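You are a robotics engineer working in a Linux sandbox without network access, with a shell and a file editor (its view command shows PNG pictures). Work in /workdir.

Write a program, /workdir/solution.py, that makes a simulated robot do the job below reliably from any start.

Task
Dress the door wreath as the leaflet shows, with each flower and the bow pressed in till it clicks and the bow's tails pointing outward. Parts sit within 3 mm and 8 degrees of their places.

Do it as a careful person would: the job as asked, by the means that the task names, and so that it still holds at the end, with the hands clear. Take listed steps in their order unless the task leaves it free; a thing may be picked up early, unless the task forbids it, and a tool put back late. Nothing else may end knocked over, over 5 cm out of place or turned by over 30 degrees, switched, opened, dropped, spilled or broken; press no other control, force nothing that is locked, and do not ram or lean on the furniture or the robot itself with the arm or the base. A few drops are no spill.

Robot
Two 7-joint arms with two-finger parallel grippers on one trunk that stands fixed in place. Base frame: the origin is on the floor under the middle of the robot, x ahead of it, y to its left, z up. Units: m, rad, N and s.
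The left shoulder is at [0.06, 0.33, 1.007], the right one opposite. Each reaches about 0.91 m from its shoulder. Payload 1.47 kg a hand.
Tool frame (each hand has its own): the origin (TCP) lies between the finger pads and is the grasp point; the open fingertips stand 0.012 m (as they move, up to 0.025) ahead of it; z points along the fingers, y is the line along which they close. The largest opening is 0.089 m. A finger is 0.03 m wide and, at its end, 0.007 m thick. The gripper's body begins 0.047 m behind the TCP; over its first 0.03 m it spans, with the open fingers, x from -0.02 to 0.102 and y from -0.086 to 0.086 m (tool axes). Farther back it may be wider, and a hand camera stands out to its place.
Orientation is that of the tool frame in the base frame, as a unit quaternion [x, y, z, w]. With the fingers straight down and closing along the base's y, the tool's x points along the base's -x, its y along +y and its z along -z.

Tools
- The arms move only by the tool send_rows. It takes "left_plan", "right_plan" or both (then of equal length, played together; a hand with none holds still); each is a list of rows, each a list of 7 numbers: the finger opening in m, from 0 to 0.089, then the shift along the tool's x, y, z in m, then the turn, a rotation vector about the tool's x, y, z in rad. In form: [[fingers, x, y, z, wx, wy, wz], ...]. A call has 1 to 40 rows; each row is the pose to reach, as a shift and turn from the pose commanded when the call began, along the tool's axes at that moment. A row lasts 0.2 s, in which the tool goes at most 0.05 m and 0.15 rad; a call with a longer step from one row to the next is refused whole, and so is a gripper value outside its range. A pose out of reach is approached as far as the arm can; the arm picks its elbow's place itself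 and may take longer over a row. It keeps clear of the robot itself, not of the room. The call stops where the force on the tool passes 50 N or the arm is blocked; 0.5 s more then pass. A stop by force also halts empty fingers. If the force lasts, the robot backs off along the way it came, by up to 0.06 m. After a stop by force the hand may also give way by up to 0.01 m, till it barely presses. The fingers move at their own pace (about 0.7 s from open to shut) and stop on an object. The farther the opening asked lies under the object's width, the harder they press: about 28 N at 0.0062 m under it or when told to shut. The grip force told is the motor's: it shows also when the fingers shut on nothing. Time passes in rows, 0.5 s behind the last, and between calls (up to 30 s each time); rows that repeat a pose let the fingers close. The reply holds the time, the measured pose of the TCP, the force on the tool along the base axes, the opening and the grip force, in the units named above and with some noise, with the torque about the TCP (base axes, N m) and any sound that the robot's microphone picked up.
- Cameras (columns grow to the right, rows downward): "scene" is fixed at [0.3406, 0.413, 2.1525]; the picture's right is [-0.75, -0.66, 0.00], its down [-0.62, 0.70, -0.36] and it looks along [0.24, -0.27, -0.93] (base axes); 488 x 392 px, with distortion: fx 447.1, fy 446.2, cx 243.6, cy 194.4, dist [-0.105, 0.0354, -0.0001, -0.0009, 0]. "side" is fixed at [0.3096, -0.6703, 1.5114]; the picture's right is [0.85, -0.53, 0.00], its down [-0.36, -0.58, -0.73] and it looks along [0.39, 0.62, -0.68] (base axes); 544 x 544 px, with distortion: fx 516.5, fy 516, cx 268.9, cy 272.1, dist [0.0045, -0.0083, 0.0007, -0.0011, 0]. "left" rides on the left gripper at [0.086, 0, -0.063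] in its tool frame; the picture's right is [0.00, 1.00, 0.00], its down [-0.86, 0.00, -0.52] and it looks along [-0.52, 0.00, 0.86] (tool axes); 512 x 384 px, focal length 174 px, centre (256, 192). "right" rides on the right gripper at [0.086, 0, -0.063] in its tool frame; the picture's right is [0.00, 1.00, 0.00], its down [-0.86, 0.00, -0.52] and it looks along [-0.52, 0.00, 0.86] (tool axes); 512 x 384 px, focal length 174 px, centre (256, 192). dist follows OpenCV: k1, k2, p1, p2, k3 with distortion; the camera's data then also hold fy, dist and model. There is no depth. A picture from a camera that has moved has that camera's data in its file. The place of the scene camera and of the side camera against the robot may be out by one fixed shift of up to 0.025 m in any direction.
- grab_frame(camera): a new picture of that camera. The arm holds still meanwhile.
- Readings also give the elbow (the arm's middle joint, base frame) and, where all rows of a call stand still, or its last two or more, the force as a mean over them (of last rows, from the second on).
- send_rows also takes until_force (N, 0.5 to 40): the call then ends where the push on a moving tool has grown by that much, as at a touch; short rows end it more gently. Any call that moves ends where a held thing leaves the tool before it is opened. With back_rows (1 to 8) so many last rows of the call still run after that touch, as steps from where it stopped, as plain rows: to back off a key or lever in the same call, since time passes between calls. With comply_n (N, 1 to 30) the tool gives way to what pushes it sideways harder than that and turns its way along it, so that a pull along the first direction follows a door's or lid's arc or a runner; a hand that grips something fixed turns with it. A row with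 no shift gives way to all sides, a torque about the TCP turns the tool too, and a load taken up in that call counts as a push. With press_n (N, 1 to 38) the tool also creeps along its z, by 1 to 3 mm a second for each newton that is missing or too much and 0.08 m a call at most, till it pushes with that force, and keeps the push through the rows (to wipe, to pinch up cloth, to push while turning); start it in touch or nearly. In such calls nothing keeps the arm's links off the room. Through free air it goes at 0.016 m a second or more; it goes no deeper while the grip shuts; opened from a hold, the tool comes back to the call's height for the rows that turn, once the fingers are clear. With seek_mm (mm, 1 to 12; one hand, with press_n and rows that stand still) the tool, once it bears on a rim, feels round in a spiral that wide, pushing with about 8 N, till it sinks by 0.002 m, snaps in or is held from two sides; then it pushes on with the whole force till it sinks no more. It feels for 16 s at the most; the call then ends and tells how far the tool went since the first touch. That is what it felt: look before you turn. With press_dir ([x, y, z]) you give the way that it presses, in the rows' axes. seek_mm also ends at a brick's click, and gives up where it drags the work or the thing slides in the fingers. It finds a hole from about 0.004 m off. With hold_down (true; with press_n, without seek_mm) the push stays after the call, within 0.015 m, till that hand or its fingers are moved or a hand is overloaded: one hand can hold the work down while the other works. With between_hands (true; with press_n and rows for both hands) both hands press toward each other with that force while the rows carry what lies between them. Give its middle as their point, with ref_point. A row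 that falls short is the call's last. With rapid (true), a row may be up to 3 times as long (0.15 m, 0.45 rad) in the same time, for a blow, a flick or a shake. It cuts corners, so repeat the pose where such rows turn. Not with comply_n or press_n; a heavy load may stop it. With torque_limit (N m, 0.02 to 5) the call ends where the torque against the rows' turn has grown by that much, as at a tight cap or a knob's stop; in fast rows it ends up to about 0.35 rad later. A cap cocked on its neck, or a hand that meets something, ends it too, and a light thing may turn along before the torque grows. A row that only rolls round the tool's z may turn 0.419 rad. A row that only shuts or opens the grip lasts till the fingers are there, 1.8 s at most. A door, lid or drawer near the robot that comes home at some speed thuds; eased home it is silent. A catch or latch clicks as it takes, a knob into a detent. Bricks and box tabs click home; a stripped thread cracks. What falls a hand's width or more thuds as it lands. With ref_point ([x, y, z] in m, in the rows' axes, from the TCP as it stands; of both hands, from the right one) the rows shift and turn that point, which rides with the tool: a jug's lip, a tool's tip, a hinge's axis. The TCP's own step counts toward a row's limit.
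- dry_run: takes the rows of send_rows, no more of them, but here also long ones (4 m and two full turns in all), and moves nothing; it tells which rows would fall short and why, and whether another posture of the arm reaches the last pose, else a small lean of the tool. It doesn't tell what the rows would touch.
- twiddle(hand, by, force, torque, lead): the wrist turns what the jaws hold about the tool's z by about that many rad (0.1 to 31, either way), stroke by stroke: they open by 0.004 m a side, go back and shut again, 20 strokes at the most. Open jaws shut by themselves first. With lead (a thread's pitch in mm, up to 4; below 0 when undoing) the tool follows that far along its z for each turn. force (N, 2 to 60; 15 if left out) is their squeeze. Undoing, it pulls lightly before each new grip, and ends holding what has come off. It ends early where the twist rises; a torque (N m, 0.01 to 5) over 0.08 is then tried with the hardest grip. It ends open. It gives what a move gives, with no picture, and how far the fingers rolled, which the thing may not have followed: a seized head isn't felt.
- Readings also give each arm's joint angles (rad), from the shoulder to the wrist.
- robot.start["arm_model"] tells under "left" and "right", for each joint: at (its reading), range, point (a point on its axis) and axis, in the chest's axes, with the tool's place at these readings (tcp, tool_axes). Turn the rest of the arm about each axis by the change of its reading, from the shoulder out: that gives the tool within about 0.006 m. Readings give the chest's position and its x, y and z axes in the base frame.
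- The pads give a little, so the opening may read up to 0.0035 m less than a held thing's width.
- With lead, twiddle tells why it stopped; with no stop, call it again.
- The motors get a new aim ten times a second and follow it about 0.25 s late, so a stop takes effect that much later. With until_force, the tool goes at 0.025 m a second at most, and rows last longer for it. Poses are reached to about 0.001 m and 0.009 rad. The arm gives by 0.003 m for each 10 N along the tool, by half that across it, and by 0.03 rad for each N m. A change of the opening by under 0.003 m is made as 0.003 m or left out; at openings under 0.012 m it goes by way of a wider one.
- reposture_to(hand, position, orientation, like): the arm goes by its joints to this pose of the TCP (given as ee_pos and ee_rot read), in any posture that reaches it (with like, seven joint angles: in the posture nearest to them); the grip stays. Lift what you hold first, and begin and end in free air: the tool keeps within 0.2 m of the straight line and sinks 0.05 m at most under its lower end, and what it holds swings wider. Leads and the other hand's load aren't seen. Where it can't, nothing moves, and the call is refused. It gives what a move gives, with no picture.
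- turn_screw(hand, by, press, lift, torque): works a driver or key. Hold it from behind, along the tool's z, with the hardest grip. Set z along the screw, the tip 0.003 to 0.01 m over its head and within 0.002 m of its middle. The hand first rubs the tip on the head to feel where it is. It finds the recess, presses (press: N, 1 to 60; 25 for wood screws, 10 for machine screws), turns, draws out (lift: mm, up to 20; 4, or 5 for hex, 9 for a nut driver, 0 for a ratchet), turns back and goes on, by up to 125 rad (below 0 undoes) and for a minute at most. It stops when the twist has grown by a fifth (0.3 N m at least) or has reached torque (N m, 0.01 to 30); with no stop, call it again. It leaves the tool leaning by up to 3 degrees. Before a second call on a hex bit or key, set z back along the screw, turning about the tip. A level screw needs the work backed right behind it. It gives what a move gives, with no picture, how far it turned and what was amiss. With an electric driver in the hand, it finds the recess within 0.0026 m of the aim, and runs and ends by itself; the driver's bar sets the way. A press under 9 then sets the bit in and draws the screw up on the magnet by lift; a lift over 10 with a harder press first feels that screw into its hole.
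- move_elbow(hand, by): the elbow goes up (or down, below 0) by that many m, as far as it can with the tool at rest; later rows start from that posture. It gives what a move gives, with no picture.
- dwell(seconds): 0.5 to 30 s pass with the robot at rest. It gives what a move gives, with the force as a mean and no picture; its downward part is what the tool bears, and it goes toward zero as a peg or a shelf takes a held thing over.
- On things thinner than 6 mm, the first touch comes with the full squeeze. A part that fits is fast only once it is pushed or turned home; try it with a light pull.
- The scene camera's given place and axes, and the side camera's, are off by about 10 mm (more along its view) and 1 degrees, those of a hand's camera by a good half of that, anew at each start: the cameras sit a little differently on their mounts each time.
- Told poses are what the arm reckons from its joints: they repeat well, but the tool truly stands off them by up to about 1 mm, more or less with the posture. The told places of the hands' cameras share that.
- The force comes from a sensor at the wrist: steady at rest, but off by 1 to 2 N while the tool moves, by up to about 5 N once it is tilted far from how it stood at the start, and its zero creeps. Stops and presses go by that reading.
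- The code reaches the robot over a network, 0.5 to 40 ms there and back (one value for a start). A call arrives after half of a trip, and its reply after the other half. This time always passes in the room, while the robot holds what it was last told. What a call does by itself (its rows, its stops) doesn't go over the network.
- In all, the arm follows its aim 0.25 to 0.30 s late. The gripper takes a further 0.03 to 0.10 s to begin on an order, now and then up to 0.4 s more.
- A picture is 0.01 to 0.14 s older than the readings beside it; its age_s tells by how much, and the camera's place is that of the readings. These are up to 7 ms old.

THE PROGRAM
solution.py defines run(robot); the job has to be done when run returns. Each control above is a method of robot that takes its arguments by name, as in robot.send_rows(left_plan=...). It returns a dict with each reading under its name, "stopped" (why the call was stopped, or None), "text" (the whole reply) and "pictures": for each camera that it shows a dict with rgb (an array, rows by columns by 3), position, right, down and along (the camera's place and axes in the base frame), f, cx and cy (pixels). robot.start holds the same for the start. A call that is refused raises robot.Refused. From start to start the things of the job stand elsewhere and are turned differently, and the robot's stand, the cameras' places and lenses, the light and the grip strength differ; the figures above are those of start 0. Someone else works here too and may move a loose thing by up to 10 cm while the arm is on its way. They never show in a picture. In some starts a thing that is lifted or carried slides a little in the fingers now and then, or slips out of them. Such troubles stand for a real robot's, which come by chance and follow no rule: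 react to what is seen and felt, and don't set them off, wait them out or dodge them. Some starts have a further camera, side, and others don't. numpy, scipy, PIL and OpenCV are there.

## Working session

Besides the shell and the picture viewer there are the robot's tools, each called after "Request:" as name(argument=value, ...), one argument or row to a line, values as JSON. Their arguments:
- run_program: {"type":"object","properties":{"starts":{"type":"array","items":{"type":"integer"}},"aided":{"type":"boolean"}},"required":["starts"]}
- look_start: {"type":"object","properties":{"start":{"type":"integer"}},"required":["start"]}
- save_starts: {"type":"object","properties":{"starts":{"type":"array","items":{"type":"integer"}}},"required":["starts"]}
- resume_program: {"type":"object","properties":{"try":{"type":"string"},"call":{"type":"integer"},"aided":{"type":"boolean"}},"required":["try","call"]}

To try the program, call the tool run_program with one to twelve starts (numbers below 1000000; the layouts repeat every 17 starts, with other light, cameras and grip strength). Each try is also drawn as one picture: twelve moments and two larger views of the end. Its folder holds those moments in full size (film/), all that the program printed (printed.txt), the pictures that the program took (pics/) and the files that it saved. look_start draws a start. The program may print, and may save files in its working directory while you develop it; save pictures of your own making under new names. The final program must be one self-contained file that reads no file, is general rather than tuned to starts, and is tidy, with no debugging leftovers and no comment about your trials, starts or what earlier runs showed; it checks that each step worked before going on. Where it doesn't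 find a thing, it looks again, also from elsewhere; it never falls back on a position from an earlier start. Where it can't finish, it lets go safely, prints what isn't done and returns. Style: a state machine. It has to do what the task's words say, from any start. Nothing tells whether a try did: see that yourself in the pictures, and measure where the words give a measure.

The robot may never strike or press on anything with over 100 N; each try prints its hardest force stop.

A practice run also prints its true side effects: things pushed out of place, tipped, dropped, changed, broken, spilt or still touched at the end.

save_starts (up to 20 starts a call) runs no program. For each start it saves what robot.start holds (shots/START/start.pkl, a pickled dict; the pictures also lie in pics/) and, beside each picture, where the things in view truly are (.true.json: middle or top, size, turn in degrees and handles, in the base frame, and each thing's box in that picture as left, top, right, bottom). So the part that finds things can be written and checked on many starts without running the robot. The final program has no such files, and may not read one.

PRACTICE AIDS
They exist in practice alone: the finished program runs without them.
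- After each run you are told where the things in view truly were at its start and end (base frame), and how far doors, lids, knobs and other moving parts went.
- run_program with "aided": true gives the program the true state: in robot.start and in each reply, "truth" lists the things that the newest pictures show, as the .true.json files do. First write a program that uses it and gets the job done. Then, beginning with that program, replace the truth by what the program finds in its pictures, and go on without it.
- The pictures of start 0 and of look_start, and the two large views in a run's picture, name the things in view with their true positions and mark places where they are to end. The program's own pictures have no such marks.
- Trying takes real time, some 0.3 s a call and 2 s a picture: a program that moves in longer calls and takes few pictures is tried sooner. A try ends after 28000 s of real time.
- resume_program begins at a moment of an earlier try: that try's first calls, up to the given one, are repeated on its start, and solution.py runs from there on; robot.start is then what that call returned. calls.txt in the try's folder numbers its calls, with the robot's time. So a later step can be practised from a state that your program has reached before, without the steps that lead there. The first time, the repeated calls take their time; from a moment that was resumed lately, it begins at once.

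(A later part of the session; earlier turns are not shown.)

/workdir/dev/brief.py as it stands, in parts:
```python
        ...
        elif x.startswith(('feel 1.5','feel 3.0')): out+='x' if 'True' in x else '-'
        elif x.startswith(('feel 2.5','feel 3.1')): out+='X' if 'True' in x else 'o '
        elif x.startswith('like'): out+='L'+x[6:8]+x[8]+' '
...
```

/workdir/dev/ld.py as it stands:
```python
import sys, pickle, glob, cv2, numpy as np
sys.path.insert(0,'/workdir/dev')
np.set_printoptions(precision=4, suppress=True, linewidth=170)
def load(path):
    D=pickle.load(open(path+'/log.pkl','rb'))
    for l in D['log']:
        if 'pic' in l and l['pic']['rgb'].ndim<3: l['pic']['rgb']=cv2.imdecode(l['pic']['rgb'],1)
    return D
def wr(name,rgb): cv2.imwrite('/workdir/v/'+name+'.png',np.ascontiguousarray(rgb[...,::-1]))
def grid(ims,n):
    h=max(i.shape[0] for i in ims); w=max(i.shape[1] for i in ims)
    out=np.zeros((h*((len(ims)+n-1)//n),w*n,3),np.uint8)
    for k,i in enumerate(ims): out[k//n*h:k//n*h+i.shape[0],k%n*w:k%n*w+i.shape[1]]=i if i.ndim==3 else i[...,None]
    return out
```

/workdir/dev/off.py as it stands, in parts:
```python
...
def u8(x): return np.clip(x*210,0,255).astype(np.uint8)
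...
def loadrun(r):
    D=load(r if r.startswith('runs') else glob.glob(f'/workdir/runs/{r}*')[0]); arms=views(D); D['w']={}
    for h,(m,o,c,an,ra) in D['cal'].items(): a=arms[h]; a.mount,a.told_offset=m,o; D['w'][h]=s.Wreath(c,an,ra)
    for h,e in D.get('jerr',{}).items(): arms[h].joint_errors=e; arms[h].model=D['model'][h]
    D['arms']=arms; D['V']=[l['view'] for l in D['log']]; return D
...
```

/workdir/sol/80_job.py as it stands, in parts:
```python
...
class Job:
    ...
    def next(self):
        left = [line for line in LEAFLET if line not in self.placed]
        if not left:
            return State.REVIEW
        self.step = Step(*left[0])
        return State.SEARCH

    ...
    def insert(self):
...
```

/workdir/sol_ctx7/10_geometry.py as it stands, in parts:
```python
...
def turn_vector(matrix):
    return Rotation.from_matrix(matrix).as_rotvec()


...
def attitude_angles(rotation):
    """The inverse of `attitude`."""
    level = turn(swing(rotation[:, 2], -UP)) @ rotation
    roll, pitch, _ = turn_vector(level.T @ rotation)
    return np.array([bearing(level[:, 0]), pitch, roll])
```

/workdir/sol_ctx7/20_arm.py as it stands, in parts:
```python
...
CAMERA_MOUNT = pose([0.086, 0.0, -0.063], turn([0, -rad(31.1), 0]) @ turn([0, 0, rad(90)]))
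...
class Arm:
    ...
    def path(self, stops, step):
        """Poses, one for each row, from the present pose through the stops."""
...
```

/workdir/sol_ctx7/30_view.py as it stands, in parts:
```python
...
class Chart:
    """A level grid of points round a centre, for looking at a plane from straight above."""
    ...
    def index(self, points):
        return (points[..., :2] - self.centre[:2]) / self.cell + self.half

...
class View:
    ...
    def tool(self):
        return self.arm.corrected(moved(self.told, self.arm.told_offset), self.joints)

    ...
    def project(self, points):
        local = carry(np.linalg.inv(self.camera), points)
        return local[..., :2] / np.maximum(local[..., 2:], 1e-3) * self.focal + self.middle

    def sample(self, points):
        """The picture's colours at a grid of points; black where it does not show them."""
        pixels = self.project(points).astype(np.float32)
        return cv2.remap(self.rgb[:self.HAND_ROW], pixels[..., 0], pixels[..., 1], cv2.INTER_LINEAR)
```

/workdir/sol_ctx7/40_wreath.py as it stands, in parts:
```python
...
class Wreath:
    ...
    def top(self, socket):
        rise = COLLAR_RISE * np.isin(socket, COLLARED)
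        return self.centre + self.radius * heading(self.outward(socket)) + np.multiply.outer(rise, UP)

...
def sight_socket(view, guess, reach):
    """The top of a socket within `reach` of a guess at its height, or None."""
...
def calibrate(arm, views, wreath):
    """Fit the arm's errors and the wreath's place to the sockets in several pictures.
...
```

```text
truly, at the start (base frame, m): leaf collar middle [0.843, 0.272, 0.745], turned 160.0 degrees; leaf collar middle [0.875, 0.158, 0.745], turned -170.0 degrees; leaf collar middle [0.739, -0.286, 0.745], turned -7.0 degrees; leaf collar middle [0.731, -0.403, 0.745], turned -171.0 degrees; blue ribbon bow middle [0.848, -0.34, 0.763], turned -94.0 degrees; purple paper rose middle [0.536, -0.493, 0.752], turned -21.0 degrees; red paper gerbera middle [0.56, 0.322, 0.762], turned -90.0 degrees; white paper daisy middle [0.573, 0.42, 0.758], turned -159.0 degrees; pink paper rose middle [0.636, -0.422, 0.766], turned -90.0 degrees; yellow paper gerbera middle [0.515, -0.408, 0.758], turned 178.0 degrees; white paper daisy middle [0.513, 0.184, 0.758], turned 170.0 degrees; white paper daisy middle [0.636, -0.278, 0.762], turned -90.0 degrees; yellow paper gerbera middle [0.683, 0.238, 0.758], turned 126.0 degrees; pink paper rose middle [0.786, 0.425, 0.752], turned 8.0 degrees; white paper daisy middle [0.511, -0.268, 0.758], turned 56.0 degrees; red paper gerbera middle [0.7, -0.502, 0.758], turned 40.0 degrees
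truly, at the end (base frame, m): leaf collar middle [0.772, 0.029, 0.766], turned 134.0 degrees; leaf collar middle [0.614, 0.052, 0.766], turned 178.0 degrees; leaf collar middle [0.768, -0.131, 0.766], turned 7.0 degrees; leaf collar middle [0.609, -0.145, 0.766], turned -151.0 degrees; blue ribbon bow middle [0.548, -0.046, 0.767], turned -91.0 degrees; purple paper rose middle [0.573, -0.102, 0.77], turned 87.0 degrees; red paper gerbera middle [0.615, 0.052, 0.77], turned -116.0 degrees; white paper daisy middle [0.669, 0.071, 0.766], turned 177.0 degrees; pink paper rose middle [0.72, -0.162, 0.77], turned -66.0 degrees; yellow paper gerbera middle [0.768, -0.131, 0.77], turned -164.0 degrees; white paper daisy middle [0.798, -0.023, 0.766], turned 134.0 degrees; white paper daisy middle [0.796, -0.081, 0.766], turned -67.0 degrees; yellow paper gerbera middle [0.772, 0.028, 0.77], turned 107.0 degrees; pink paper rose middle [0.726, 0.062, 0.77], turned 93.0 degrees; white paper daisy middle [0.663, -0.168, 0.766], turned 68.0 degrees; red paper gerbera middle [0.61, -0.146, 0.77], turned 73.0 degrees
2
   like 0.80
   feel 3.0 False [-14   1   0] left [-0.5 -0.3 -0. ] dF [-0.1 -0.2 -0.1] 
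   feel 3.0 False [-14   1   0] left [ 0.3 -0.8  0. ] dF [-0.5 -0.5  0.4] 
  [1402] check l
   fit #209 q0.90 at [0.668 0.07  0.768] tilt 0
  [1408] press l
    [1416] heard: snap
   feel 8 True [-23   0   0] left [ 0.2  0.3 19. ] dF [-0.2 -0.1  0.3] 
[1417] == bow 6
  [1417] inspect l
   fit #211 q0.92 at [ 0.849 -0.34   0.762] tilt 0
  [1430] pick r
   feel 2.0 False [-4 25  0] left [-0.5  0.  -0.2] dF [-0.1  0.   0.4] 
   grip True w0.0595 asked 0.0559 gap 0.0591 f 7.9
  [1445] measure r
   held #215 q[0.91, 0.67, 0.78] foot moved [-1.  -0.3 -1.1] turned [ 2. -1.  1.] at [ 0.637 -0.057  0.879] tilt 23
  [1464] insert r
   socket [ 0.5603 -0.0456  0.7664] moved [0.2 0.9 0. ] [ 0.6802 -0.0485  0.7664] -0.024
   like 0.51
   feel 3.0 False [60 26 -2] left [ 0.1 -0.3  0.1] dF [0.  0.  0.2] 
   feel 3.0 False [60 26 -2] left [-0.1 -0.1  0.7] dF [-0.3 -0.5  0.4] 
  [1485] check r
   fit #220 q0.91 at [ 0.554 -0.056  0.768] tilt 0
  [1491] align r
   feel 2.0 False [-30   0   0] left [-0.7 -0.1 -0.5] dF [0.  0.2 0.1] 
   grip True w0.015 asked 0.0145 gap 0.0173 f 5.6
  [1510] check r
   fit #223 q0.89 at [ 0.548 -0.046  0.768] tilt 0
  [1519] press r
    [1529] heard: snap
   feel 17 True [-1  0  0] left [ 0.7  0.4 19.7] dF [ 0.1 -0.1  0.9] 
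  [1530] check r
   fit #225 q0.90 at [ 0.548 -0.046  0.767] tilt 0
  [1536] review r
  [1540] finish r
The wreath is dressed.
.                                                                                                                                                                                                                                                                                                                                                                                                                                                                                                                                                                                                                                                                                                                                                                                                                                                                                                                                                                                                                                        
real 1716 pictures 228

start 57: the program ran to its end; ended at 1561 s after 1179 calls; force stops 0; side effects: none; picture: runs/028_start57/film.png
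truly, at the start (base frame, m): leaf collar middle [0.726, 0.413, 0.745], turned -98.0 degrees; leaf collar middle [0.778, 0.273, 0.745], turned -140.0 degrees; leaf collar middle [0.82, -0.17, 0.745], turned 58.0 degrees; leaf collar middle [0.884, -0.383, 0.745], turned -7.0 degrees; blue ribbon bow middle [0.755, -0.476, 0.759], turned -23.0 degrees; purple paper rose middle [0.558, -0.403, 0.752], turned -61.0 degrees; red paper gerbera middle [0.56, 0.422, 0.762], turned -90.0 degrees; white paper daisy middle [0.633, 0.52, 0.758], turned -44.0 degrees; pink paper rose middle [0.764, -0.276, 0.752], turned -32.0 degrees; yellow paper gerbera middle [0.522, -0.289, 0.761], turned 144.0 degrees; white paper daisy middle [0.56, 0.278, 0.762], turned -90.0 degrees; white paper daisy middle [0.627, -0.429, 0.758], turned 5.0 degrees; yellow paper gerbera middle [0.636, 0.422, 0.762], turned -90.0 degrees; pink paper rose middle [0.522, 0.508, 0.752], turned 153.0 degrees; white paper daisy middle [0.507, -0.173, 0.758], turned -66.0 degrees; red paper gerbera middle [0.635, -0.241, 0.762], turned -89.0 degrees
truly, at the end (base frame, m): leaf collar middle [0.612, 0.15, 0.766], turned -129.0 degrees; leaf collar middle [0.771, 0.13, 0.766], turned -153.0 degrees; leaf collar middle [0.611, -0.048, 0.766], turned 76.0 degrees; leaf collar middle [0.77, -0.029, 0.766], turned 19.0 degrees; blue ribbon bow middle [0.548, 0.052, 0.767], turned -92.0 degrees; purple paper rose middle [0.574, -0.004, 0.77], turned 70.0 degrees; red paper gerbera middle [0.613, 0.15, 0.77], turned -119.0 degrees; white paper daisy middle [0.667, 0.17, 0.766], turned -77.0 degrees; pink paper rose middle [0.722, -0.062, 0.77], turned -108.0 degrees; yellow paper gerbera middle [0.77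, -0.029, 0.77], turned 172.0 degrees; white paper daisy middle [0.797, 0.079, 0.766], turned -133.0 degrees; white paper daisy middle [0.797, 0.022, 0.766], turned 61.0 degrees; yellow paper gerbera middle [0.771, 0.13, 0.77], turned -121.0 degrees; pink paper rose middle [0.723, 0.163, 0.77], turned 169.0 degrees; white paper daisy middle [0.665, -0.068, 0.766], turned -53.0 degrees; red paper gerbera middle [0.612, -0.048, 0.77], turned -76.0 degrees
 [0.636 0.06  0.873] tilt 20
  [1430] insert l
   socket [0.6666 0.1696 0.7709] moved [ 0.4 -0.8  0. ] [0.6801 0.0503 0.7709] -0.008
   like 0.83
   feel 3.0 False [-15   0   1] left [-0.   0.1  0.7] dF [-0.4  0.  -0.1] 
   feel 3.0 True [-15   0   1] left [-0.7  0.4 10.5] dF [-0.1  0.   0. ] 
   like 0.95
  [1448] check l
   fit #219 q0.91 at [0.667 0.17  0.772] tilt 0
  [1453] press l
    [1461] heard: snap
   feel 8 True [-15   0   0] left [ 0.8 -0.  14.9] dF [0.3 0.2 0.7] 
[1462] == bow 6
  [1462] inspect l
   fit #221 q0.90 at [ 0.755 -0.476  0.759] tilt 0
  [1474] pick r
   feel 2.0 False [-23   5   0] left [ 0.1 -0.1  0.8] dF [0.  0.1 0.1] 
   grip True w0.015 asked 0.0145 gap 0.0173 f 7.5
  [1488] measure r
   held #225 q[0.81, 0.83, 0.86] foot moved [ 0.3  1.8 -0.3] turned [-4. -0. -0.] at [ 0.63  -0.051  0.878] tilt 23
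  [1505] insert r
   socket [0.5599 0.0518 0.7665] moved [0.8 0.1 0. ] [0.6801 0.0513 0.7665] -0.004
   like 0.68
   feel 3.0 False [-92   5   4] left [-0.2  0.2  0.3] dF [-1.7 -0.8  0.1] 
   feel 3.0 True [-92   5   4] left [-0.2  0.1  1.3] dF [ 1.1  0.5 -0.2] 
   feel 3.0 False [-92   5   4] left [ 0.4 -0.   0.9] dF [-0.2  1.4  1.3] 
  [1526] check r
   fit #230 q0.89 at [0.548 0.052 0.769] tilt 0
  [1535] press r
    [1545] heard: snap
   feel 17 True [0 0 0] left [ 1.2  0.3 19.8] dF [ 0.  -0.3  0.6] 
  [1546] check r
   fit #232 q0.89 at [0.548 0.052 0.768] tilt 0
  [1553] review r
  [1557] finish r
The wreath is dressed.
.                                                                                                                                                                                                                                                                                                                                                                                                                                                                                                                                                                                                                                                                                                                                                                                                                                                                                                                                                                                                                                        
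real 1890 pictures 235

start 58: the program ran to its end; ended at 1625 s after 1205 calls; force stops 0; side effects: none; picture: runs/028_start58/film.png
truly, at the start (base frame, m): leaf collar middle [0.737, 0.412, 0.745], turned 151.0 degrees; leaf collar middle [0.792, 0.275, 0.745], turned 29.0 degrees; leaf collar middle [0.745, -0.165, 0.745], turned -26.0 degrees; leaf collar middle [0.754, -0.275, 0.745], turned 2.0 degrees; blue ribbon bow middle [0.937, -0.237, 0.759], turned 89.0 degrees; purple paper rose middle [0.568, -0.245, 0.766], turned -88.0 degrees; red paper gerbera middle [0.554, 0.518, 0.758], turned 24.0 degrees; white paper daisy middle [0.636, 0.35, 0.762], turned -90.0 degrees; pink paper rose middle [0.617, -0.392, 0.752], turned -170.0 degrees; yellow paper gerbera middle [0.57, -0.317, 0.762], turned -88.0 degrees; white paper daisy middle [0.56, 0.278, 0.762], turned -90.0 degrees; white paper daisy middle [0.641, -0.171, 0.762], turned -88.0 degrees; yellow paper gerbera middle [0.637, 0.469, 0.758], turned 106.0 degrees; pink paper rose middle [0.487, 0.357, 0.75], turned -173.0 degrees; white paper daisy middle [0.517, -0.182, 0.753], turned 106.0 degrees; red paper gerbera middle [0.705, -0.464, 0.758], turned -170.0 degrees
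truly, at the end (base frame, m): leaf collar middle [0.611, 0.15, 0.766], turned 129.0 degrees; leaf collar middle [0.77, 0.13, 0.766], turned 24.0 degrees; leaf collar middle [0.612, -0.049, 0.766], turned -15.0 degrees; leaf collar middle [0.77, -0.029, 0.766], turned 20.0 degrees; blue ribbon bow middle [0.548, 0.05, 0.767], turned -91.0 degrees; purple paper rose middle [0.574, -0.006, 0.77], turned -109.0 degrees; red paper gerbera middle [0.611, 0.149, 0.77], turned -16.0 degrees; white paper daisy middle [0.665, 0.169, 0.766], turned -100.0 degrees; pink paper rose middle [0.723, -0.062, 0.77], turned -147.0 degrees; yellow paper gerbera middle [0.77, -0.029, 0.77], turned -60.0 degrees; white paper daisy middle [0.796, 0.08, 0.766], turned -144.0 degrees; white paper daisy middle [0.796, 0.022, 0.766], turned -72.0 degrees; yellow paper gerbera middle [0.769, 0.13, 0.77], turned 9.0 degrees; pink paper rose middle [0.722, 0.163, 0.77], turned 154.0 degrees; white paper daisy middle [0.666, -0.069, 0.766], turned 85.0 degrees; red paper gerbera middle [0.612, -0.049, 0.77], turned -132.0 degrees
 #221 q0.92 at [0.665 0.171 0.768] tilt 0
  [1483] press l
    [1491] heard: snap
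   feel 8 True [-15   0   0] left [ 0.8 -0.3 19.1] dF [ 0.  -0.2  0.6] 
[1492] == bow 6
  [1492] inspect l
   fit #223 q0.90 at [ 0.937 -0.237  0.759] tilt 0
  [1505] pick r
   feel 2.0 False [-1 45  0] left [-0.3  0.5  0. ] dF [0.  0.  0.2] 
   grip True w0.0595 asked 0.0559 gap 0.0592 f 7.8
  [1521] measure r
   held #227 q[0.9, 0.87, 0.84] foot moved [-0.9  1.  -0.1] turned [-1. -0. -1.] at [ 0.639 -0.054  0.873] tilt 25
  [1538] insert r
   socket [0.5599 0.052  0.7668] moved [-0.  1.  0.] [0.68   0.0513 0.7668] -0.006
   like 0.38
   feel 3.0 True [69 45  2] left [ 0.2 -1.3  1.6] dF [-0.3 -0.6  0.1] 
   feel 3.0 False [69 45  2] left [0.4 0.1 2. ] dF [ 0.8 -1.4  2. ] 
   feel 3.0 True [69 45  2] left [ 0.4  0.5 14.2] dF [-0.1  0.9 -1.3] 
   feel 3.0 False [69 45  2] left [ 0.5  0.7 -0.1] dF [ 0.   1.  -0.7] 
   feel 3.0 False [69 45  2] left [-0.  -0.6  0.2] dF [0.9 0.8 0.3] 
  [1565] check r
   fit #232 q0.89 at [0.564 0.062 0.769] tilt 0
  [1571] align r
   feel 2.0 False [-20   0   0] left [-0.6 -0.3 -0.4] dF [0.  0.1 0. ] 
   grip True w0.015 asked 0.0145 gap 0.017 f 6.5
  [1592] check r
   fit #235 q0.90 at [0.548 0.05  0.77 ] tilt 0
  [1599] press r
    [1609] heard: snap
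   feel 17 True [0 0 0] left [ 0.1  0.9 19.2] dF [-0.6 -0.6  1.3] 
  [1610] check r
   fit #237 q0.91 at [0.547 0.05  0.768] tilt 0
  [1617] review r
  [1621] finish r
The wreath is dressed.
.                                                                                                                                                                                                                                                                                                                                                                                                                                                                                                                                                                                                                                                                                                                                                                                                                                                                                                                                                                                                                                        
real 2004 pictures 240
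```

```bash
cd /workdir && sed -i "s/'feel 2.5','feel 3.1'/'feel 2.5','feel 3.1'/" dev/brief.py && python dev/stats.py 028 2>/dev/null; for d in runs/028_*; do echo "# $d snaps $(grep -c 'heard: snap' $d/printed.txt) other: $(grep 'heard' $d/printed.txt | grep -v snap | tr -s ' ' | tr '\n' ';')"; grep -v '^ \|^\[\|^\.\|^real\|^$' $d/printed.txt; done; grep socket runs/028_start57/printed.txt | cut -c1-100
```

```text
# 028
collar   41 q [0.81 0.72 0.73] min [0.76 0.56 0.59] sd [nan nan nan nan] taps [31, 2, 0, 3, 2, 3]
gerbera  41 q [0.9  0.81 0.79] min [0.85 0.7  0.7 ] sd [nan nan nan nan] taps [30, 5, 2, 2, 1]
rose     43 q [0.87 0.74 0.79] min [0.76 0.59 0.66] sd [nan nan nan nan] taps [35, 6, 0, 0, 0, 0, 0, 1]
daisy    40 q [0.92 0.88 0.86] min [0.84 0.77 0.78] sd [nan nan nan nan] taps [34, 3, 0, 1, 2]
bow      12 q [0.85 0.78 0.81] min [0.74 0.61 0.76] sd [nan nan nan nan] taps [9, 1, 2]
{'far': [0.52, 0.59], 'near': [0.46, 0.64]}
{'measure: stopped in row 4 (hand): the held thing the tool; t': 1, 'insert: it has slid in the fingers on the way': 4, 'pick: stopped in row 3 (hand): the held thing the tool; the ': 2, 'pick: the fingers met something on the way down': 2, 'pick: it is no longer where it was seen': 3, 'insert: the arm fell short': 1, 'pick: stopped in row 2 (hand): the held thing the tool; the ': 1}
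# runs/028_start49 snaps 13 other: 
collar, measure: stopped in row 4 (left hand): the held thing left the tool; the commanded pose is now the measured one
pink rose, insert: it has slid in the fingers on the way
bow, insert: it has slid in the fingers on the way
The wreath is dressed.
# runs/028_start50 snaps 13 other: 
yellow gerbera, pick: stopped in row 3 (right hand): the held thing left the tool; the commanded pose is now the measured one
daisy, pick: the fingers met something on the way down
bow, insert: it has slid in the fingers on the way
The wreath is dressed.
# runs/028_start51 snaps 13 other: 
collar, pick: it is no longer where it was seen
red gerbera, pick: stopped in row 3 (right hand): the held thing left the tool; the commanded pose is now the measured one
The wreath is dressed.
# runs/028_start52 snaps 13 other: 
pink rose, pick: the fingers met something on the way down
The wreath is dressed.
# runs/028_start53 snaps 13 other: 
The wreath is dressed.
# runs/028_start54 snaps 13 other: 
bow, pick: it is no longer where it was seen
The wreath is dressed.
# runs/028_start55 snaps 13 other: 
The wreath is dressed.
# runs/028_start56 snaps 13 other: 
collar, pick: it is no longer where it was seen
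The wreath is dressed.
# runs/028_start57 snaps 13 other: 
pink rose, insert: it has slid in the fingers on the way
The wreath is dressed.
# runs/028_start58 snaps 13 other: 
collar, insert: the left arm fell short
yellow gerbera, pick: stopped in row 2 (right hand): the held thing left the tool; the commanded pose is now the measured one
The wreath is dressed.
   socket [0.7702 0.1286 0.7749] moved [-0.2 -0.5  0. ] [0.6801 0.0492 0.7709] -0.002
   socket [0.6131 0.1488 0.7749] moved [1.  0.6 0. ] [0.6801 0.0492 0.7709] -0.012
   socket [ 0.769  -0.0287  0.7705] moved [0.3 1.5 0. ] [0.6787 0.0507 0.7665] 0.004
   socket [ 0.6106 -0.0479  0.7705] moved [-0.2  0.7  0. ] [0.679  0.051  0.7665] -0.001
   socket [ 0.7688 -0.029   0.7705] moved [-0.  -0.2  0. ] [0.679  0.051  0.7665] -0.002
   socket [ 0.6112 -0.0479  0.7705] moved [ 0.7 -0.1  0. ] [0.6792 0.0512 0.7665] 0.003
   socket [0.7697 0.1305 0.7749] moved [-0.3  0.8  0. ] [0.6803 0.0504 0.7709] 0.005
   socket [0.6114 0.1493 0.7749] moved [-0.2  0.4  0. ] [0.68   0.0507 0.7709] 0.004
   socket [0.7225 0.163  0.7709] moved [ 0.4 -0.2  0. ] [0.68   0.0507 0.7709] 0.001
   socket [0.7223 0.1632 0.7709] moved [-0.2  0.2  0. ] [0.6801 0.0508 0.7709] 0.003
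   socket [0.5735 0.1061 0.7709] moved [-0.1 -0.2  0. ] [0.6801 0.0508 0.7709] 0.005
   socket [ 0.722  -0.0606  0.7665] moved [-0.9 -0.4  0. ] [0.6793 0.0517 0.7665] 0.001
   socket [ 0.5733 -0.0039  0.7665] moved [0.4 0.3 0. ] [0.6797 0.052  0.7665] 0.0
   socket [0.796  0.0229 0.7665] moved [-0.4 -0.3  0. ] [0.6794 0.0521 0.7665] -0.003
   socket [ 0.665  -0.0672  0.7665] moved [0.5 0.1 0. ] [0.6794 0.0522 0.7665] 0.001
   socket [0.7968 0.0793 0.7709] moved [-0.1 -0.3  0. ] [0.68   0.0512 0.7709] -0.005
   socket [0.6666 0.1696 0.7709] moved [ 0.4 -0.8  0. ] [0.6801 0.0503 0.7709] -0.008
   socket [0.5599 0.0518 0.7665] moved [0.8 0.1 0. ] [0.6801 0.0513 0.7665] -0.004
```

View /workdir/runs/028_start56/film.png

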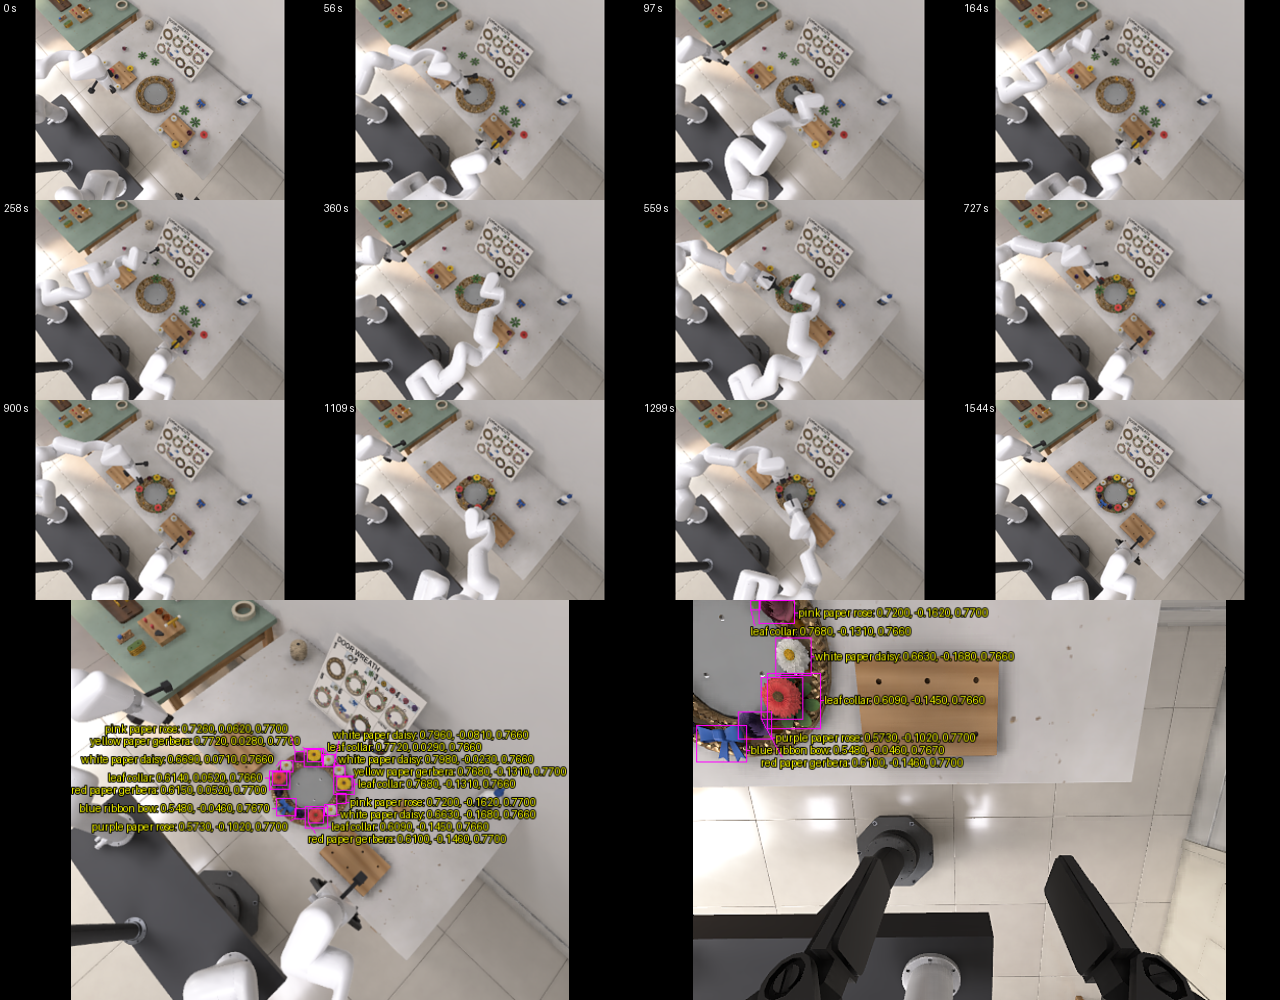

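```bash
cd /workdir && cat dev/off.py && grep -n 'feel\|grip\|==' runs/028_start57/printed.txt | sed -n 1,50p | cut -c1-110; python - <<'EOF'
import pickle,glob,numpy as np
np.set_printoptions(precision=1,suppress=True,linewidth=200)
for f in sorted(glob.glob('/workdir/runs/028_*/**/log.pkl',recursive=True)):
    D=pickle.load(open(f,'rb'))
    for s,c in D['cal'].items():
        print(f.split('/')[3][-2:],s[0],(c[2]*1000),round(c[4]*1000,2),'mount',c[0][:3,3]*1000,'jerr',D['jerr'][s]*1000)
EOF
```

```text
import sys; sys.path[:0]=['/workdir','/workdir/dev']
from ld import *
import types, glob
s=types.ModuleType('s'); sys.modules['s']=s
exec(compile(''.join(open(f).read() for f in sorted(glob.glob('/workdir/sol/*.py'))),'sol','exec'),s.__dict__)
RUNS=['runs/010_start19']+[f'runs/011_start{n}' for n in (18,20,21,23,24,25,27,31)]
MODEL={h:{k:np.array(v) for k,v in m.items()} for h,m in pickle.load(open('/workdir/shots/0/start.pkl','rb'))['arm_model'].items() if h in ('left','right')}
class FakeArm(s.Arm):
    def __init__(a,side):
        a.side=side; a.sign=1 if side=='left' else -1; a.shoulder=np.array([0.06,0.33*a.sign,1.007]); a.mount=s.CAMERA_MOUNT; a._g=0.089; a.told_offset=np.zeros(3); a.asked_gap=0.089; a.joint_errors=np.zeros(7); a._j=np.zeros(7); a.model=MODEL[side]
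    joints=property(lambda a:a._j)
    def read(a,n): return np.zeros(3)
    gap=property(lambda a:a._g)
def views(D):
    arms={h:FakeArm(h) for h in ('left','right')}
    for l in D['log']:
        if 'pic' in l:
            a=arms[l['side']]; a._g=l['gap']; a._j=l.get('joints',np.zeros(7)); l['view']=s.View(l['pic'],a)
    return arms
def u8(x): return np.clip(x*210,0,255).astype(np.uint8)
def kind_of(name):
    for k,n in [(s.COLLAR,'collar'),(s.DAISY,'daisy'),(s.BOW,'bow'),(s.YELLOW,'yellow'),(s.RED,'red'),(s.PINK,'pink'),(s.PURPLE,'purple')]:
        if n in name: return k
def calibrated(r):
    C=pickle.load(open('/workdir/dev/cal.pkl','rb')); D=load(r); arms=views(D); D['w']={}
    for h,a in arms.items(): a.mount,a.told_offset,c,an,ra=C[r,h]; D['w'][h]=s.Wreath(c,an,ra)
    D['arms']=arms; return D
def groups(D):
    G={}
    for l in D['log']:
        if l['tag'][0]=='part': G.setdefault((l['tag'][1],tuple(l['tag'][2]),l['tag'][3],l['tag'][4]),[]).append(l['view'])
    return G
def overlay(w,part,z=2):
    im=cv2.resize(u8(w.rgb*(0.6+0.4*w.weight)),None,fx=z,fy=z,interpolation=cv2.INTER_CUBIC); d=w.draw(part)
    for c in range(d.shape[2]):
        m=(cv2.resize(d[...,c],None,fx=z,fy=z)>0.5).astype(np.uint8); cv2.drawContours(im,cv2.findContours(m,cv2.RETR_LIST,cv2.CHAIN_APPROX_NONE)[0],-1,[(0,255,255),(255,0,255),(255,255,0)][c],1)
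    return im
def loadrun(r):
    D=load(r if r.startswith('runs') else glob.glob(f'/workdir/runs/{r}*')[0]); arms=views(D); D['w']={}
    for h,(m,o,c,an,ra) in D['cal'].items(): a=arms[h]; a.mount,a.told_offset=m,o; D['w'][h]=s.Wreath(c,an,ra)
    for h,e in D.get('jerr',{}).items(): arms[h].joint_errors=e; arms[h].model=D['model'][h]
    D['arms']=arms; D['V']=[l['view'] for l in D['log']]; return D
def kindn(n): return [k for k in s.KINDS if k.name==n][0]
def shots_of(D,f): own=D['V'][f['own']]; return [(own,own.tool)]+[(D['V'][n],T) for n,T in f['others']]
def heldfit(D,f,part=None):
    k=kindn(f['kind']); shots=shots_of(D,f); fr=[s.on_fingers(v,T,f['gap'],k) for v,T in shots]
    P=np.linalg.inv(fr[0])@shots[0][1]@(f['part'] if part is None else part); head=s.carry(P,k.head)
    return s.Fit([s.Window(v,k,head,T,stem_only=k is not s.COLLAR and n>0,beside=[(kindn(a),p) for a,p in f.get('beside',[])]) for n,((v,_),T) in enumerate(zip(shots,fr))],P)
def restfit(D,f):
    k=kindn(f['kind']); head=s.carry(f['part'],k.head)
    return s.Fit([s.Window(D['V'][n],k,head,beside=[(kindn(a),p) for a,p in f.get('beside',[])]) for n in f['views']],f['part'])
def overlay(w,part,z=2):
    im=cv2.resize(u8(w.rgb*(0.6+0.4*w.weight[...,-1:])),None,fx=z,fy=z,interpolation=cv2.INTER_CUBIC); d=w.draw(part)
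    for c in range(d.shape[2]):
        m=(cv2.resize(d[...,c],None,fx=z,fy=z)>0.5).astype(np.uint8); cv2.drawContours(im,cv2.findContours(m,cv2.RETR_LIST,cv2.CHAIN_APPROX_NONE)[0],-1,[(0,255,255),(255,0,255),(255,255,0)][c],1)
    return im
def showfit(F,z=2): return [overlay(w,F.part,z) for w in F.windows]
def tr(D,n,k,near):
    T=[t for t in D['log'][n]['truth'] or [] if all(w in t['name'] for w in k.name.split())]
    T=[t for t in T if np.linalg.norm(np.array(t['centre'])-near)<0.05]
    return min(T,key=lambda t:np.linalg.norm(np.array(t['centre'])-near)) if T else None

def cmp(D,n,k,part):
    c=s.carry(part,[0.013*(k is s.BOW),0,k.height/2]); t=tr(D,n,k,c); o=f"tilt {np.degrees(s.tilt(part)):.0f}"
    if t:
        o+=f" ({t['tilt']}) err {((c-t['centre'])*1000).round(1)}"
        if k is s.BOW: o+=f" yaw {np.degrees(s.wrapped(s.bearing(part[:3,0])-s.rad(t['yaw']-90))):.1f}"
    return o
class CV(s.View):
    def __init__(v,d): v.rgb=d['rgb'].astype(np.float32)/127; v._c=d['cam']; v.focal=d['focal']; v.middle=d['middle']
    camera=property(lambda v:v._c)
def cases(path='/workdir/dev/cases.pkl'):
    C=pickle.load(open(path,'rb'))
    for c in C:
        c['k']=kindn(c['f']['kind']); c['id']=c['run'].split('start')[1]+'#'+str(c['f']['views'][0]); c['beside']=[(kindn(a),p) for a,p in c['f']['beside']]
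    return C
def cviews(c): return [CV(d) for d in c['V']]
def cfit(c,part=None):
    part=c['f']['part'] if part is None else part
    return s.Fit([s.Window(v,c['k'],s.carry(part,c['k'].head),beside=c['beside']) for v in cviews(c)],part)
def label(im,t):
    im=np.ascontiguousarray(im); cv2.putText(im,t,(2,12),0,0.42,(255,0,0),1); return im
5:[144] == collar 1
9:   feel 2.0 False [-5 10  0] left [-0.  -0.4 -0.5] dF [ 0.  -0.1  0.3] 
10:   grip True w0.0215 asked 0.0179 gap 0.0208 f 17.7
17:   feel 3.0 False [-16  11   1] left [-0.  -0.6 -0.5] dF [-0.1  0.   0.4] 
18:   feel 3.0 False [-16  11   1] left [-0.1 -0.1  0.6] dF [ 0.1  0.1 -0.2] 
21:[224] == collar 4
25:   feel 2.0 False [7 0 0] left [ 0.4  0.2 -0.1] dF [-0.1  0.1  0. ] 
26:   grip True w0.0215 asked 0.0179 gap 0.02 f 18.2
33:   feel 3.0 False [-22  -1   2] left [-0.2 -0.5  1.1] dF [-0.6 -0.8  1.7] 
34:   feel 3.0 True [-22  -1   2] left [ 0.1 -0.4  3.8] dF [ 0.6  0.8 -1.9] 
36:   feel 3.0 True [-22  -1   2] left [-0.1 -0.1  1.5] dF [-0.1 -0.3  0.9] 
38:   feel 3.0 True [-22  -1   2] left [0.3 0.3 2.1] dF [ 0.  -0.4  0.2] 
40:   feel 3.0 True [-22  -1   2] left [-0.3  0.4  2.1] dF [0.2 0.1 1.2] 
42:   feel 3.0 False [-22  -1   2] left [-0.2 -0.4 -0.6] dF [ 0.4 -0.3 -0.1] 
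43:   feel 3.0 False [-22  -1   2] left [ 0.2 -0.3  0.6] dF [-0.1 -0.1  0.2] 
46:[320] == collar 11
50:   feel 2.0 False [-4 30  0] left [ 0.1 -0.5  0.4] dF [-0.1  0.   0. ] 
51:   grip True w0.0215 asked 0.0179 gap 0.02 f 17.8
57:   feel 3.0 False [21 30  1] left [0.2 0.4 0.2] dF [ 0.   0.2 -0.1] 
58:   feel 3.0 False [21 30  1] left [-0.7  0.  -0.2] dF [-0.2  0.1  0.2] 
61:[388] == collar 8
65:   feel 2.0 False [12 20  0] left [-0.3 -0.1 -0.2] dF [-0.1 -0.1  0. ] 
66:   grip True w0.0215 asked 0.0179 gap 0.0208 f 17.4
72:   feel 3.0 True [31 20  0] left [ 0.4 -0.3  5. ] dF [-0.1 -0.3  0.3] 
74:   feel 3.0 True [31 20  0] left [-0.1 -0.2  5. ] dF [-0.1  0.2  0.1] 
76:   feel 3.0 True [31 20  0] left [0.2 0.  5.7] dF [-0.1 -0.1  0.5] 
78:   feel 3.0 True [31 20  0] left [-0.   0.1  5.9] dF [ 0.4 -0.1  0.9] 
80:   feel 3.0 True [31 20  0] left [ 0.4 -0.1  5.3] dF [ 0.5 -0.3  0.4] 
82:   feel 3.0 False [31 20  0] left [ 0.1 -0.1  0.3] dF [ 0.  -0.2  0.1] 
83:   feel 3.0 False [31 20  0] left [-0.   0.3 -0. ] dF [-0.1  0.2 -0.1] 
86:[480] == yellow gerbera 11
90:   feel 2.0 False [-5 25  0] left [ 0.5 -0.5  0.2] dF [-0.2  0.3  0.1] 
91:   grip True w0.0515 asked 0.0479 gap 0.0508 f 7.3
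97:   feel 3.0 False [24 17 -1] left [ 0.2 -0.5 -0.5] dF [-0.2 -0.1 -0.1] 
98:   feel 3.0 False [24 17 -1] left [0.6 0.6 0.7] dF [ 0.8 -0.9  0.5] 
103:   feel 8 True [23 15  0] left [ 0.8 -0.6 20.1] dF [-0.4  0.2  0.7] 
104:[555] == red gerbera 8
108:   feel 2.0 False [9 0 0] left [-0.9  0.5  0.7] dF [-0.2  0.   0. ] 
109:   grip True w0.0515 asked 0.0479 gap 0.0508 f 7.0
115:   feel 3.0 False [24  0  0] left [ 0.3  0.5 -0.6] dF [ 0.  -0.2 -0.1] 
116:   feel 3.0 False [24  0  0] left [-0.2  0.5  0.9] dF [ 0.  -0.2  0.1] 
121:   feel 8 True [27  0  0] left [ 0.6  0.1 19.4] dF [-0.3  0.1  1. ] 
122:[631] == yellow gerbera 1
126:   feel 2.0 False [ 9 10  0] left [-0.2 -0.3  0.4] dF [0.  0.1 0.1] 
127:   grip True w0.0515 asked 0.0479 gap 0.0508 f 7.9
133:   feel 3.0 False [-19  11  -1] left [-0.2  0.2  0.1] dF [0.  0.2 0.1] 
134:   feel 3.0 False [-19  11  -1] left [ 0.1 -0.4  0.2] dF [-0.1  0.1  0. ] 
139:   feel 8 True [-16  10   0] left [ 0.4 -0.3 15.8] dF [ 0.2 -0.1  0.8] 
140:[709] == red gerbera 4
144:   feel 2.0 False [10  0  0] left [-0.1 -0.2  0.3] dF [0.1 0.4 0.5] 
49 l [679.5   0.8 766.6] 120.04 mount [ 86.1  -4.7 -70.9] jerr [ 0.  -0.  -0.  -0.4 -0.3 -0.5  0.3]
49 r [680.1   0.4 767.1] 119.92 mount [ 81.2   0.9 -56.1] jerr [-0.  -0.3 -0.6  0.1 -1.9 -2.2 -0. ]
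50 l [680.6  51.3 766.8] 120.03 mount [ 89.9  -2.4 -60.8] jerr [ 0.   0.5 -0.5  0.2  0.7  1.4  0.1]
50 r [680.1  50.8 766.6] 120.1 mount [ 82.7   1.7 -66. ] jerr [-0.   0.1 -0.6  0.  -0.1 -0.2  0.2]
51 l [680.   51.6 767.1] 119.79 mount [ 85.1   3.6 -51.6] jerr [ 0.  -0.5 -0.2  0.3 -0.3 -0.5 -0.1]
51 r [680.4  51.1 766.8] 120.13 mount [ 78.4   1.5 -59. ] jerr [-0.   0.3  0.5  1.  -0.8  0.3 -0.2]
52 l [679.4 150.5 766.7] 120.11 mount [ 82.9   2.4 -67.1] jerr [ 0.  -0.2 -0.1  0.2 -0.1  0.1 -0.8]
52 r [679.8 150.5 766.3] 120.04 mount [ 84.4  -5.9 -63.9] jerr [-0.   0.   1.5 -0.2 -1.2 -0.3  0. ]
53 l [679.9 -49.5 766.8] 120.06 mount [ 82.9   1.7 -58.3] jerr [ 0.  -0.5  0.   0.3 -0.8 -0.3  0.6]
53 r [679.9 -49.1 766.5] 120.15 mount [ 86.2   2.2 -62.7] jerr [-0.  -0.1 -0.2  0.1 -0.3  0.   0.4]
54 l [679.7  51.6 766.7] 120.05 mount [ 77.1  -2.2 -47.8] jerr [0.  0.3 0.3 0.3 0.2 0.2 0.3]
54 r [680.   51.4 767.2] 120.03 mount [ 79.    1.7 -65.5] jerr [-0.  -0.1  0.3 -0.5 -1.7  0.6 -0.2]
55 l [679.9 -49.3 767. ] 120.15 mount [ 91.6  -3.  -64.2] jerr [ 0.  -0.1 -0.   0.2  0.1  0.4 -0.4]
55 r [680.  -49.5 766.8] 119.99 mount [ 93.    2.9 -70.1] jerr [ 0.   0.2  0.3  0.  -0.6  0.1 -0.3]
56 l [680.2 -48.8 766.9] 119.99 mount [ 88.8   3.2 -64.7] jerr [ 0.   0.3 -0.   0.1  0.3 -0.1  0.5]
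56 r [680.2 -48.5 766.4] 119.85 mount [ 84.5  -2.6 -52.4] jerr [-0.   0.1 -0.1  0.4 -0.2 -0.5  0.1]
57 l [681.   50.3 770.9] 120.08 mount [ 89.5   4.2 -82.2] jerr [-0.  -0.3 -1.3 -1.1 -0.7 -1.3  0.4]
57 r [680.1  51.3 766.5] 120.2 mount [ 88.7  -0.9 -56.9] jerr [-0.  -2.1  0.8  1.1 -0.8 -0.7 -0.3]
58 l [680.   51.3 766.7] 120.03 mount [ 89.3   0.8 -69.5] jerr [-0.  -1.   0.   0.9 -0.4  0.7 -0.3]
58 r [680.   51.3 766.8] 120.06 mount [ 81.1   2.8 -65.1] jerr [ 0.   0.4  0.3  0.2  0.  -0.3 -0.1]
```

```bash
cd /workdir && cat > dev/calchk.py <<'EOF'
import sys; sys.path.insert(0,'/workdir/dev')
from off import *
np.set_printoptions(precision=2,suppress=True,linewidth=200)
D=loadrun(sys.argv[1]); h=sys.argv[2]; a=D['arms'][h]
L=[l for l in D['log'] if l['tag']=='prepare' and l['side']==h]
V=[l['view'] for l in L]
print(len(V),'told_offset',a.told_offset*1000,[ (l['ee']-l['view'].told[:3,3]).round(4).tolist() for l in L[:15:3]])
rough=next(filter(None,map(s.find_wreath,reversed(V[:3]))))
w=s.calibrate(a,V[3:],rough); print(w, a.mount[:3,3]*1000, np.degrees(s.turn_vector(s.CAMERA_MOUNT[:3,:3].T@a.mount[:3,:3])))
ims=[]
for v in V[3:]:
    e=[]
    im=u8(v.rgb).copy()
    for k in range(13):
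        t=s.sight_socket(v,w.top(k),0.003); e.append(np.nan if t is None else np.linalg.norm(v.project(t)-v.project(w.top(k))))
    print(np.degrees(s.attitude_angles(v.tool[:3,:3])).round(),np.array(e))
    c=s.Chart(w.centre,0.15,0.001); im=u8(v.sample(c.points)).copy()
    for k in range(13): cv2.circle(im,tuple(int(round(x)) for x in c.index(w.top(k))[::-1]),1,(0,255,255),-1)
    ims.append(im)
wr('cal',np.vstack([np.hstack(ims[i:i+4]) for i in (0,4,8)]))
EOF
grep -n 'def wr' -A4 dev/ld.py; python dev/calchk.py 028_start57 left
```

```text
9:def wr(name,rgb): cv2.imwrite('/workdir/v/'+name+'.png',np.ascontiguousarray(rgb[...,::-1]))
10-def grid(ims,n):
11-    h=max(i.shape[0] for i in ims); w=max(i.shape[1] for i in ims)
12-    out=np.zeros((h*((len(ims)+n-1)//n),w*n,3),np.uint8)
13-    for k,i in enumerate(ims): out[k//n*h:k//n*h+i.shape[0],k%n*w:k%n*w+i.shape[1]]=i if i.ndim==3 else i[...,None]
15 told_offset [ 0.49 -0.79  3.45] [[-0.0008, -0.0008, 0.0035], [0.0008, -0.0011, 0.0034], [-0.0006, -0.0007, 0.0035], [0.0, -0.0009, 0.0035], [0.0001, -0.0005, 0.0033]]
Wreath(centre=array([0.68, 0.05, 0.77]), angle=np.float64(-0.0004285195944075033), radius=np.float64(0.12007703389686411)) [ 89.48   4.23 -82.15] [ 0.16  0.08 -0.19]
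[-24.  20.   0.] [0.24 0.32 0.37 0.15 0.05 0.09 0.24 0.49 0.41 0.27 0.14 0.26 0.42]
[41. 30. -0.] [0.25 0.44 0.14 0.23 0.06 0.16 0.15 0.15 0.09 0.01 0.23 0.25 0.06]
[-64.  -0.   1.] [0.43 0.48 0.16 0.21 0.36 0.5  0.32 0.36 0.53  nan  nan  nan 0.45]
[-24.  42.  -0.] [0.13 0.22 0.34 0.31 0.06 0.05 0.05 0.04 0.15 0.18 0.08 0.05 0.24]
[-24.  20.   0.] [0.27 0.19 0.23 0.12 0.17 0.22 0.13 0.09 0.16 0.19 0.29 0.1  0.05]
[16.  0. -0.] [ nan  nan 0.34 0.12 0.06 0.04 0.14 0.31 0.2  0.25 0.16 0.31  nan]
[-89.  30.   0.] [0.15 0.2  0.23 0.16 0.19 0.16 0.24 0.31 0.3  0.2  0.22 0.45 0.08]
[-24.  25.  -0.] [ nan 0.27 0.13 0.12 0.15 0.32 0.07 0.08 0.11 0.22  nan  nan  nan]
[-24.  20.   0.] [0.11 0.01 0.24 0.3  0.22 0.15 0.12 0.11 0.17 0.2  0.28 0.24 0.18]
[41. 30.  0.] [0.1  0.21 0.03 0.17 0.09 0.18 0.27 0.36 0.24 0.09 0.03 0.18 0.11]
[16.  0. -0.] [ nan  nan 0.5  0.27 0.27 0.29 0.22 0.1  0.08 0.39 0.29 0.15  nan]
[-89.  30.  -0.] [0.09 0.07 0.24 0.21 0.12 0.15 0.17 0.42 0.02 0.15 0.06 0.08 0.18]
```

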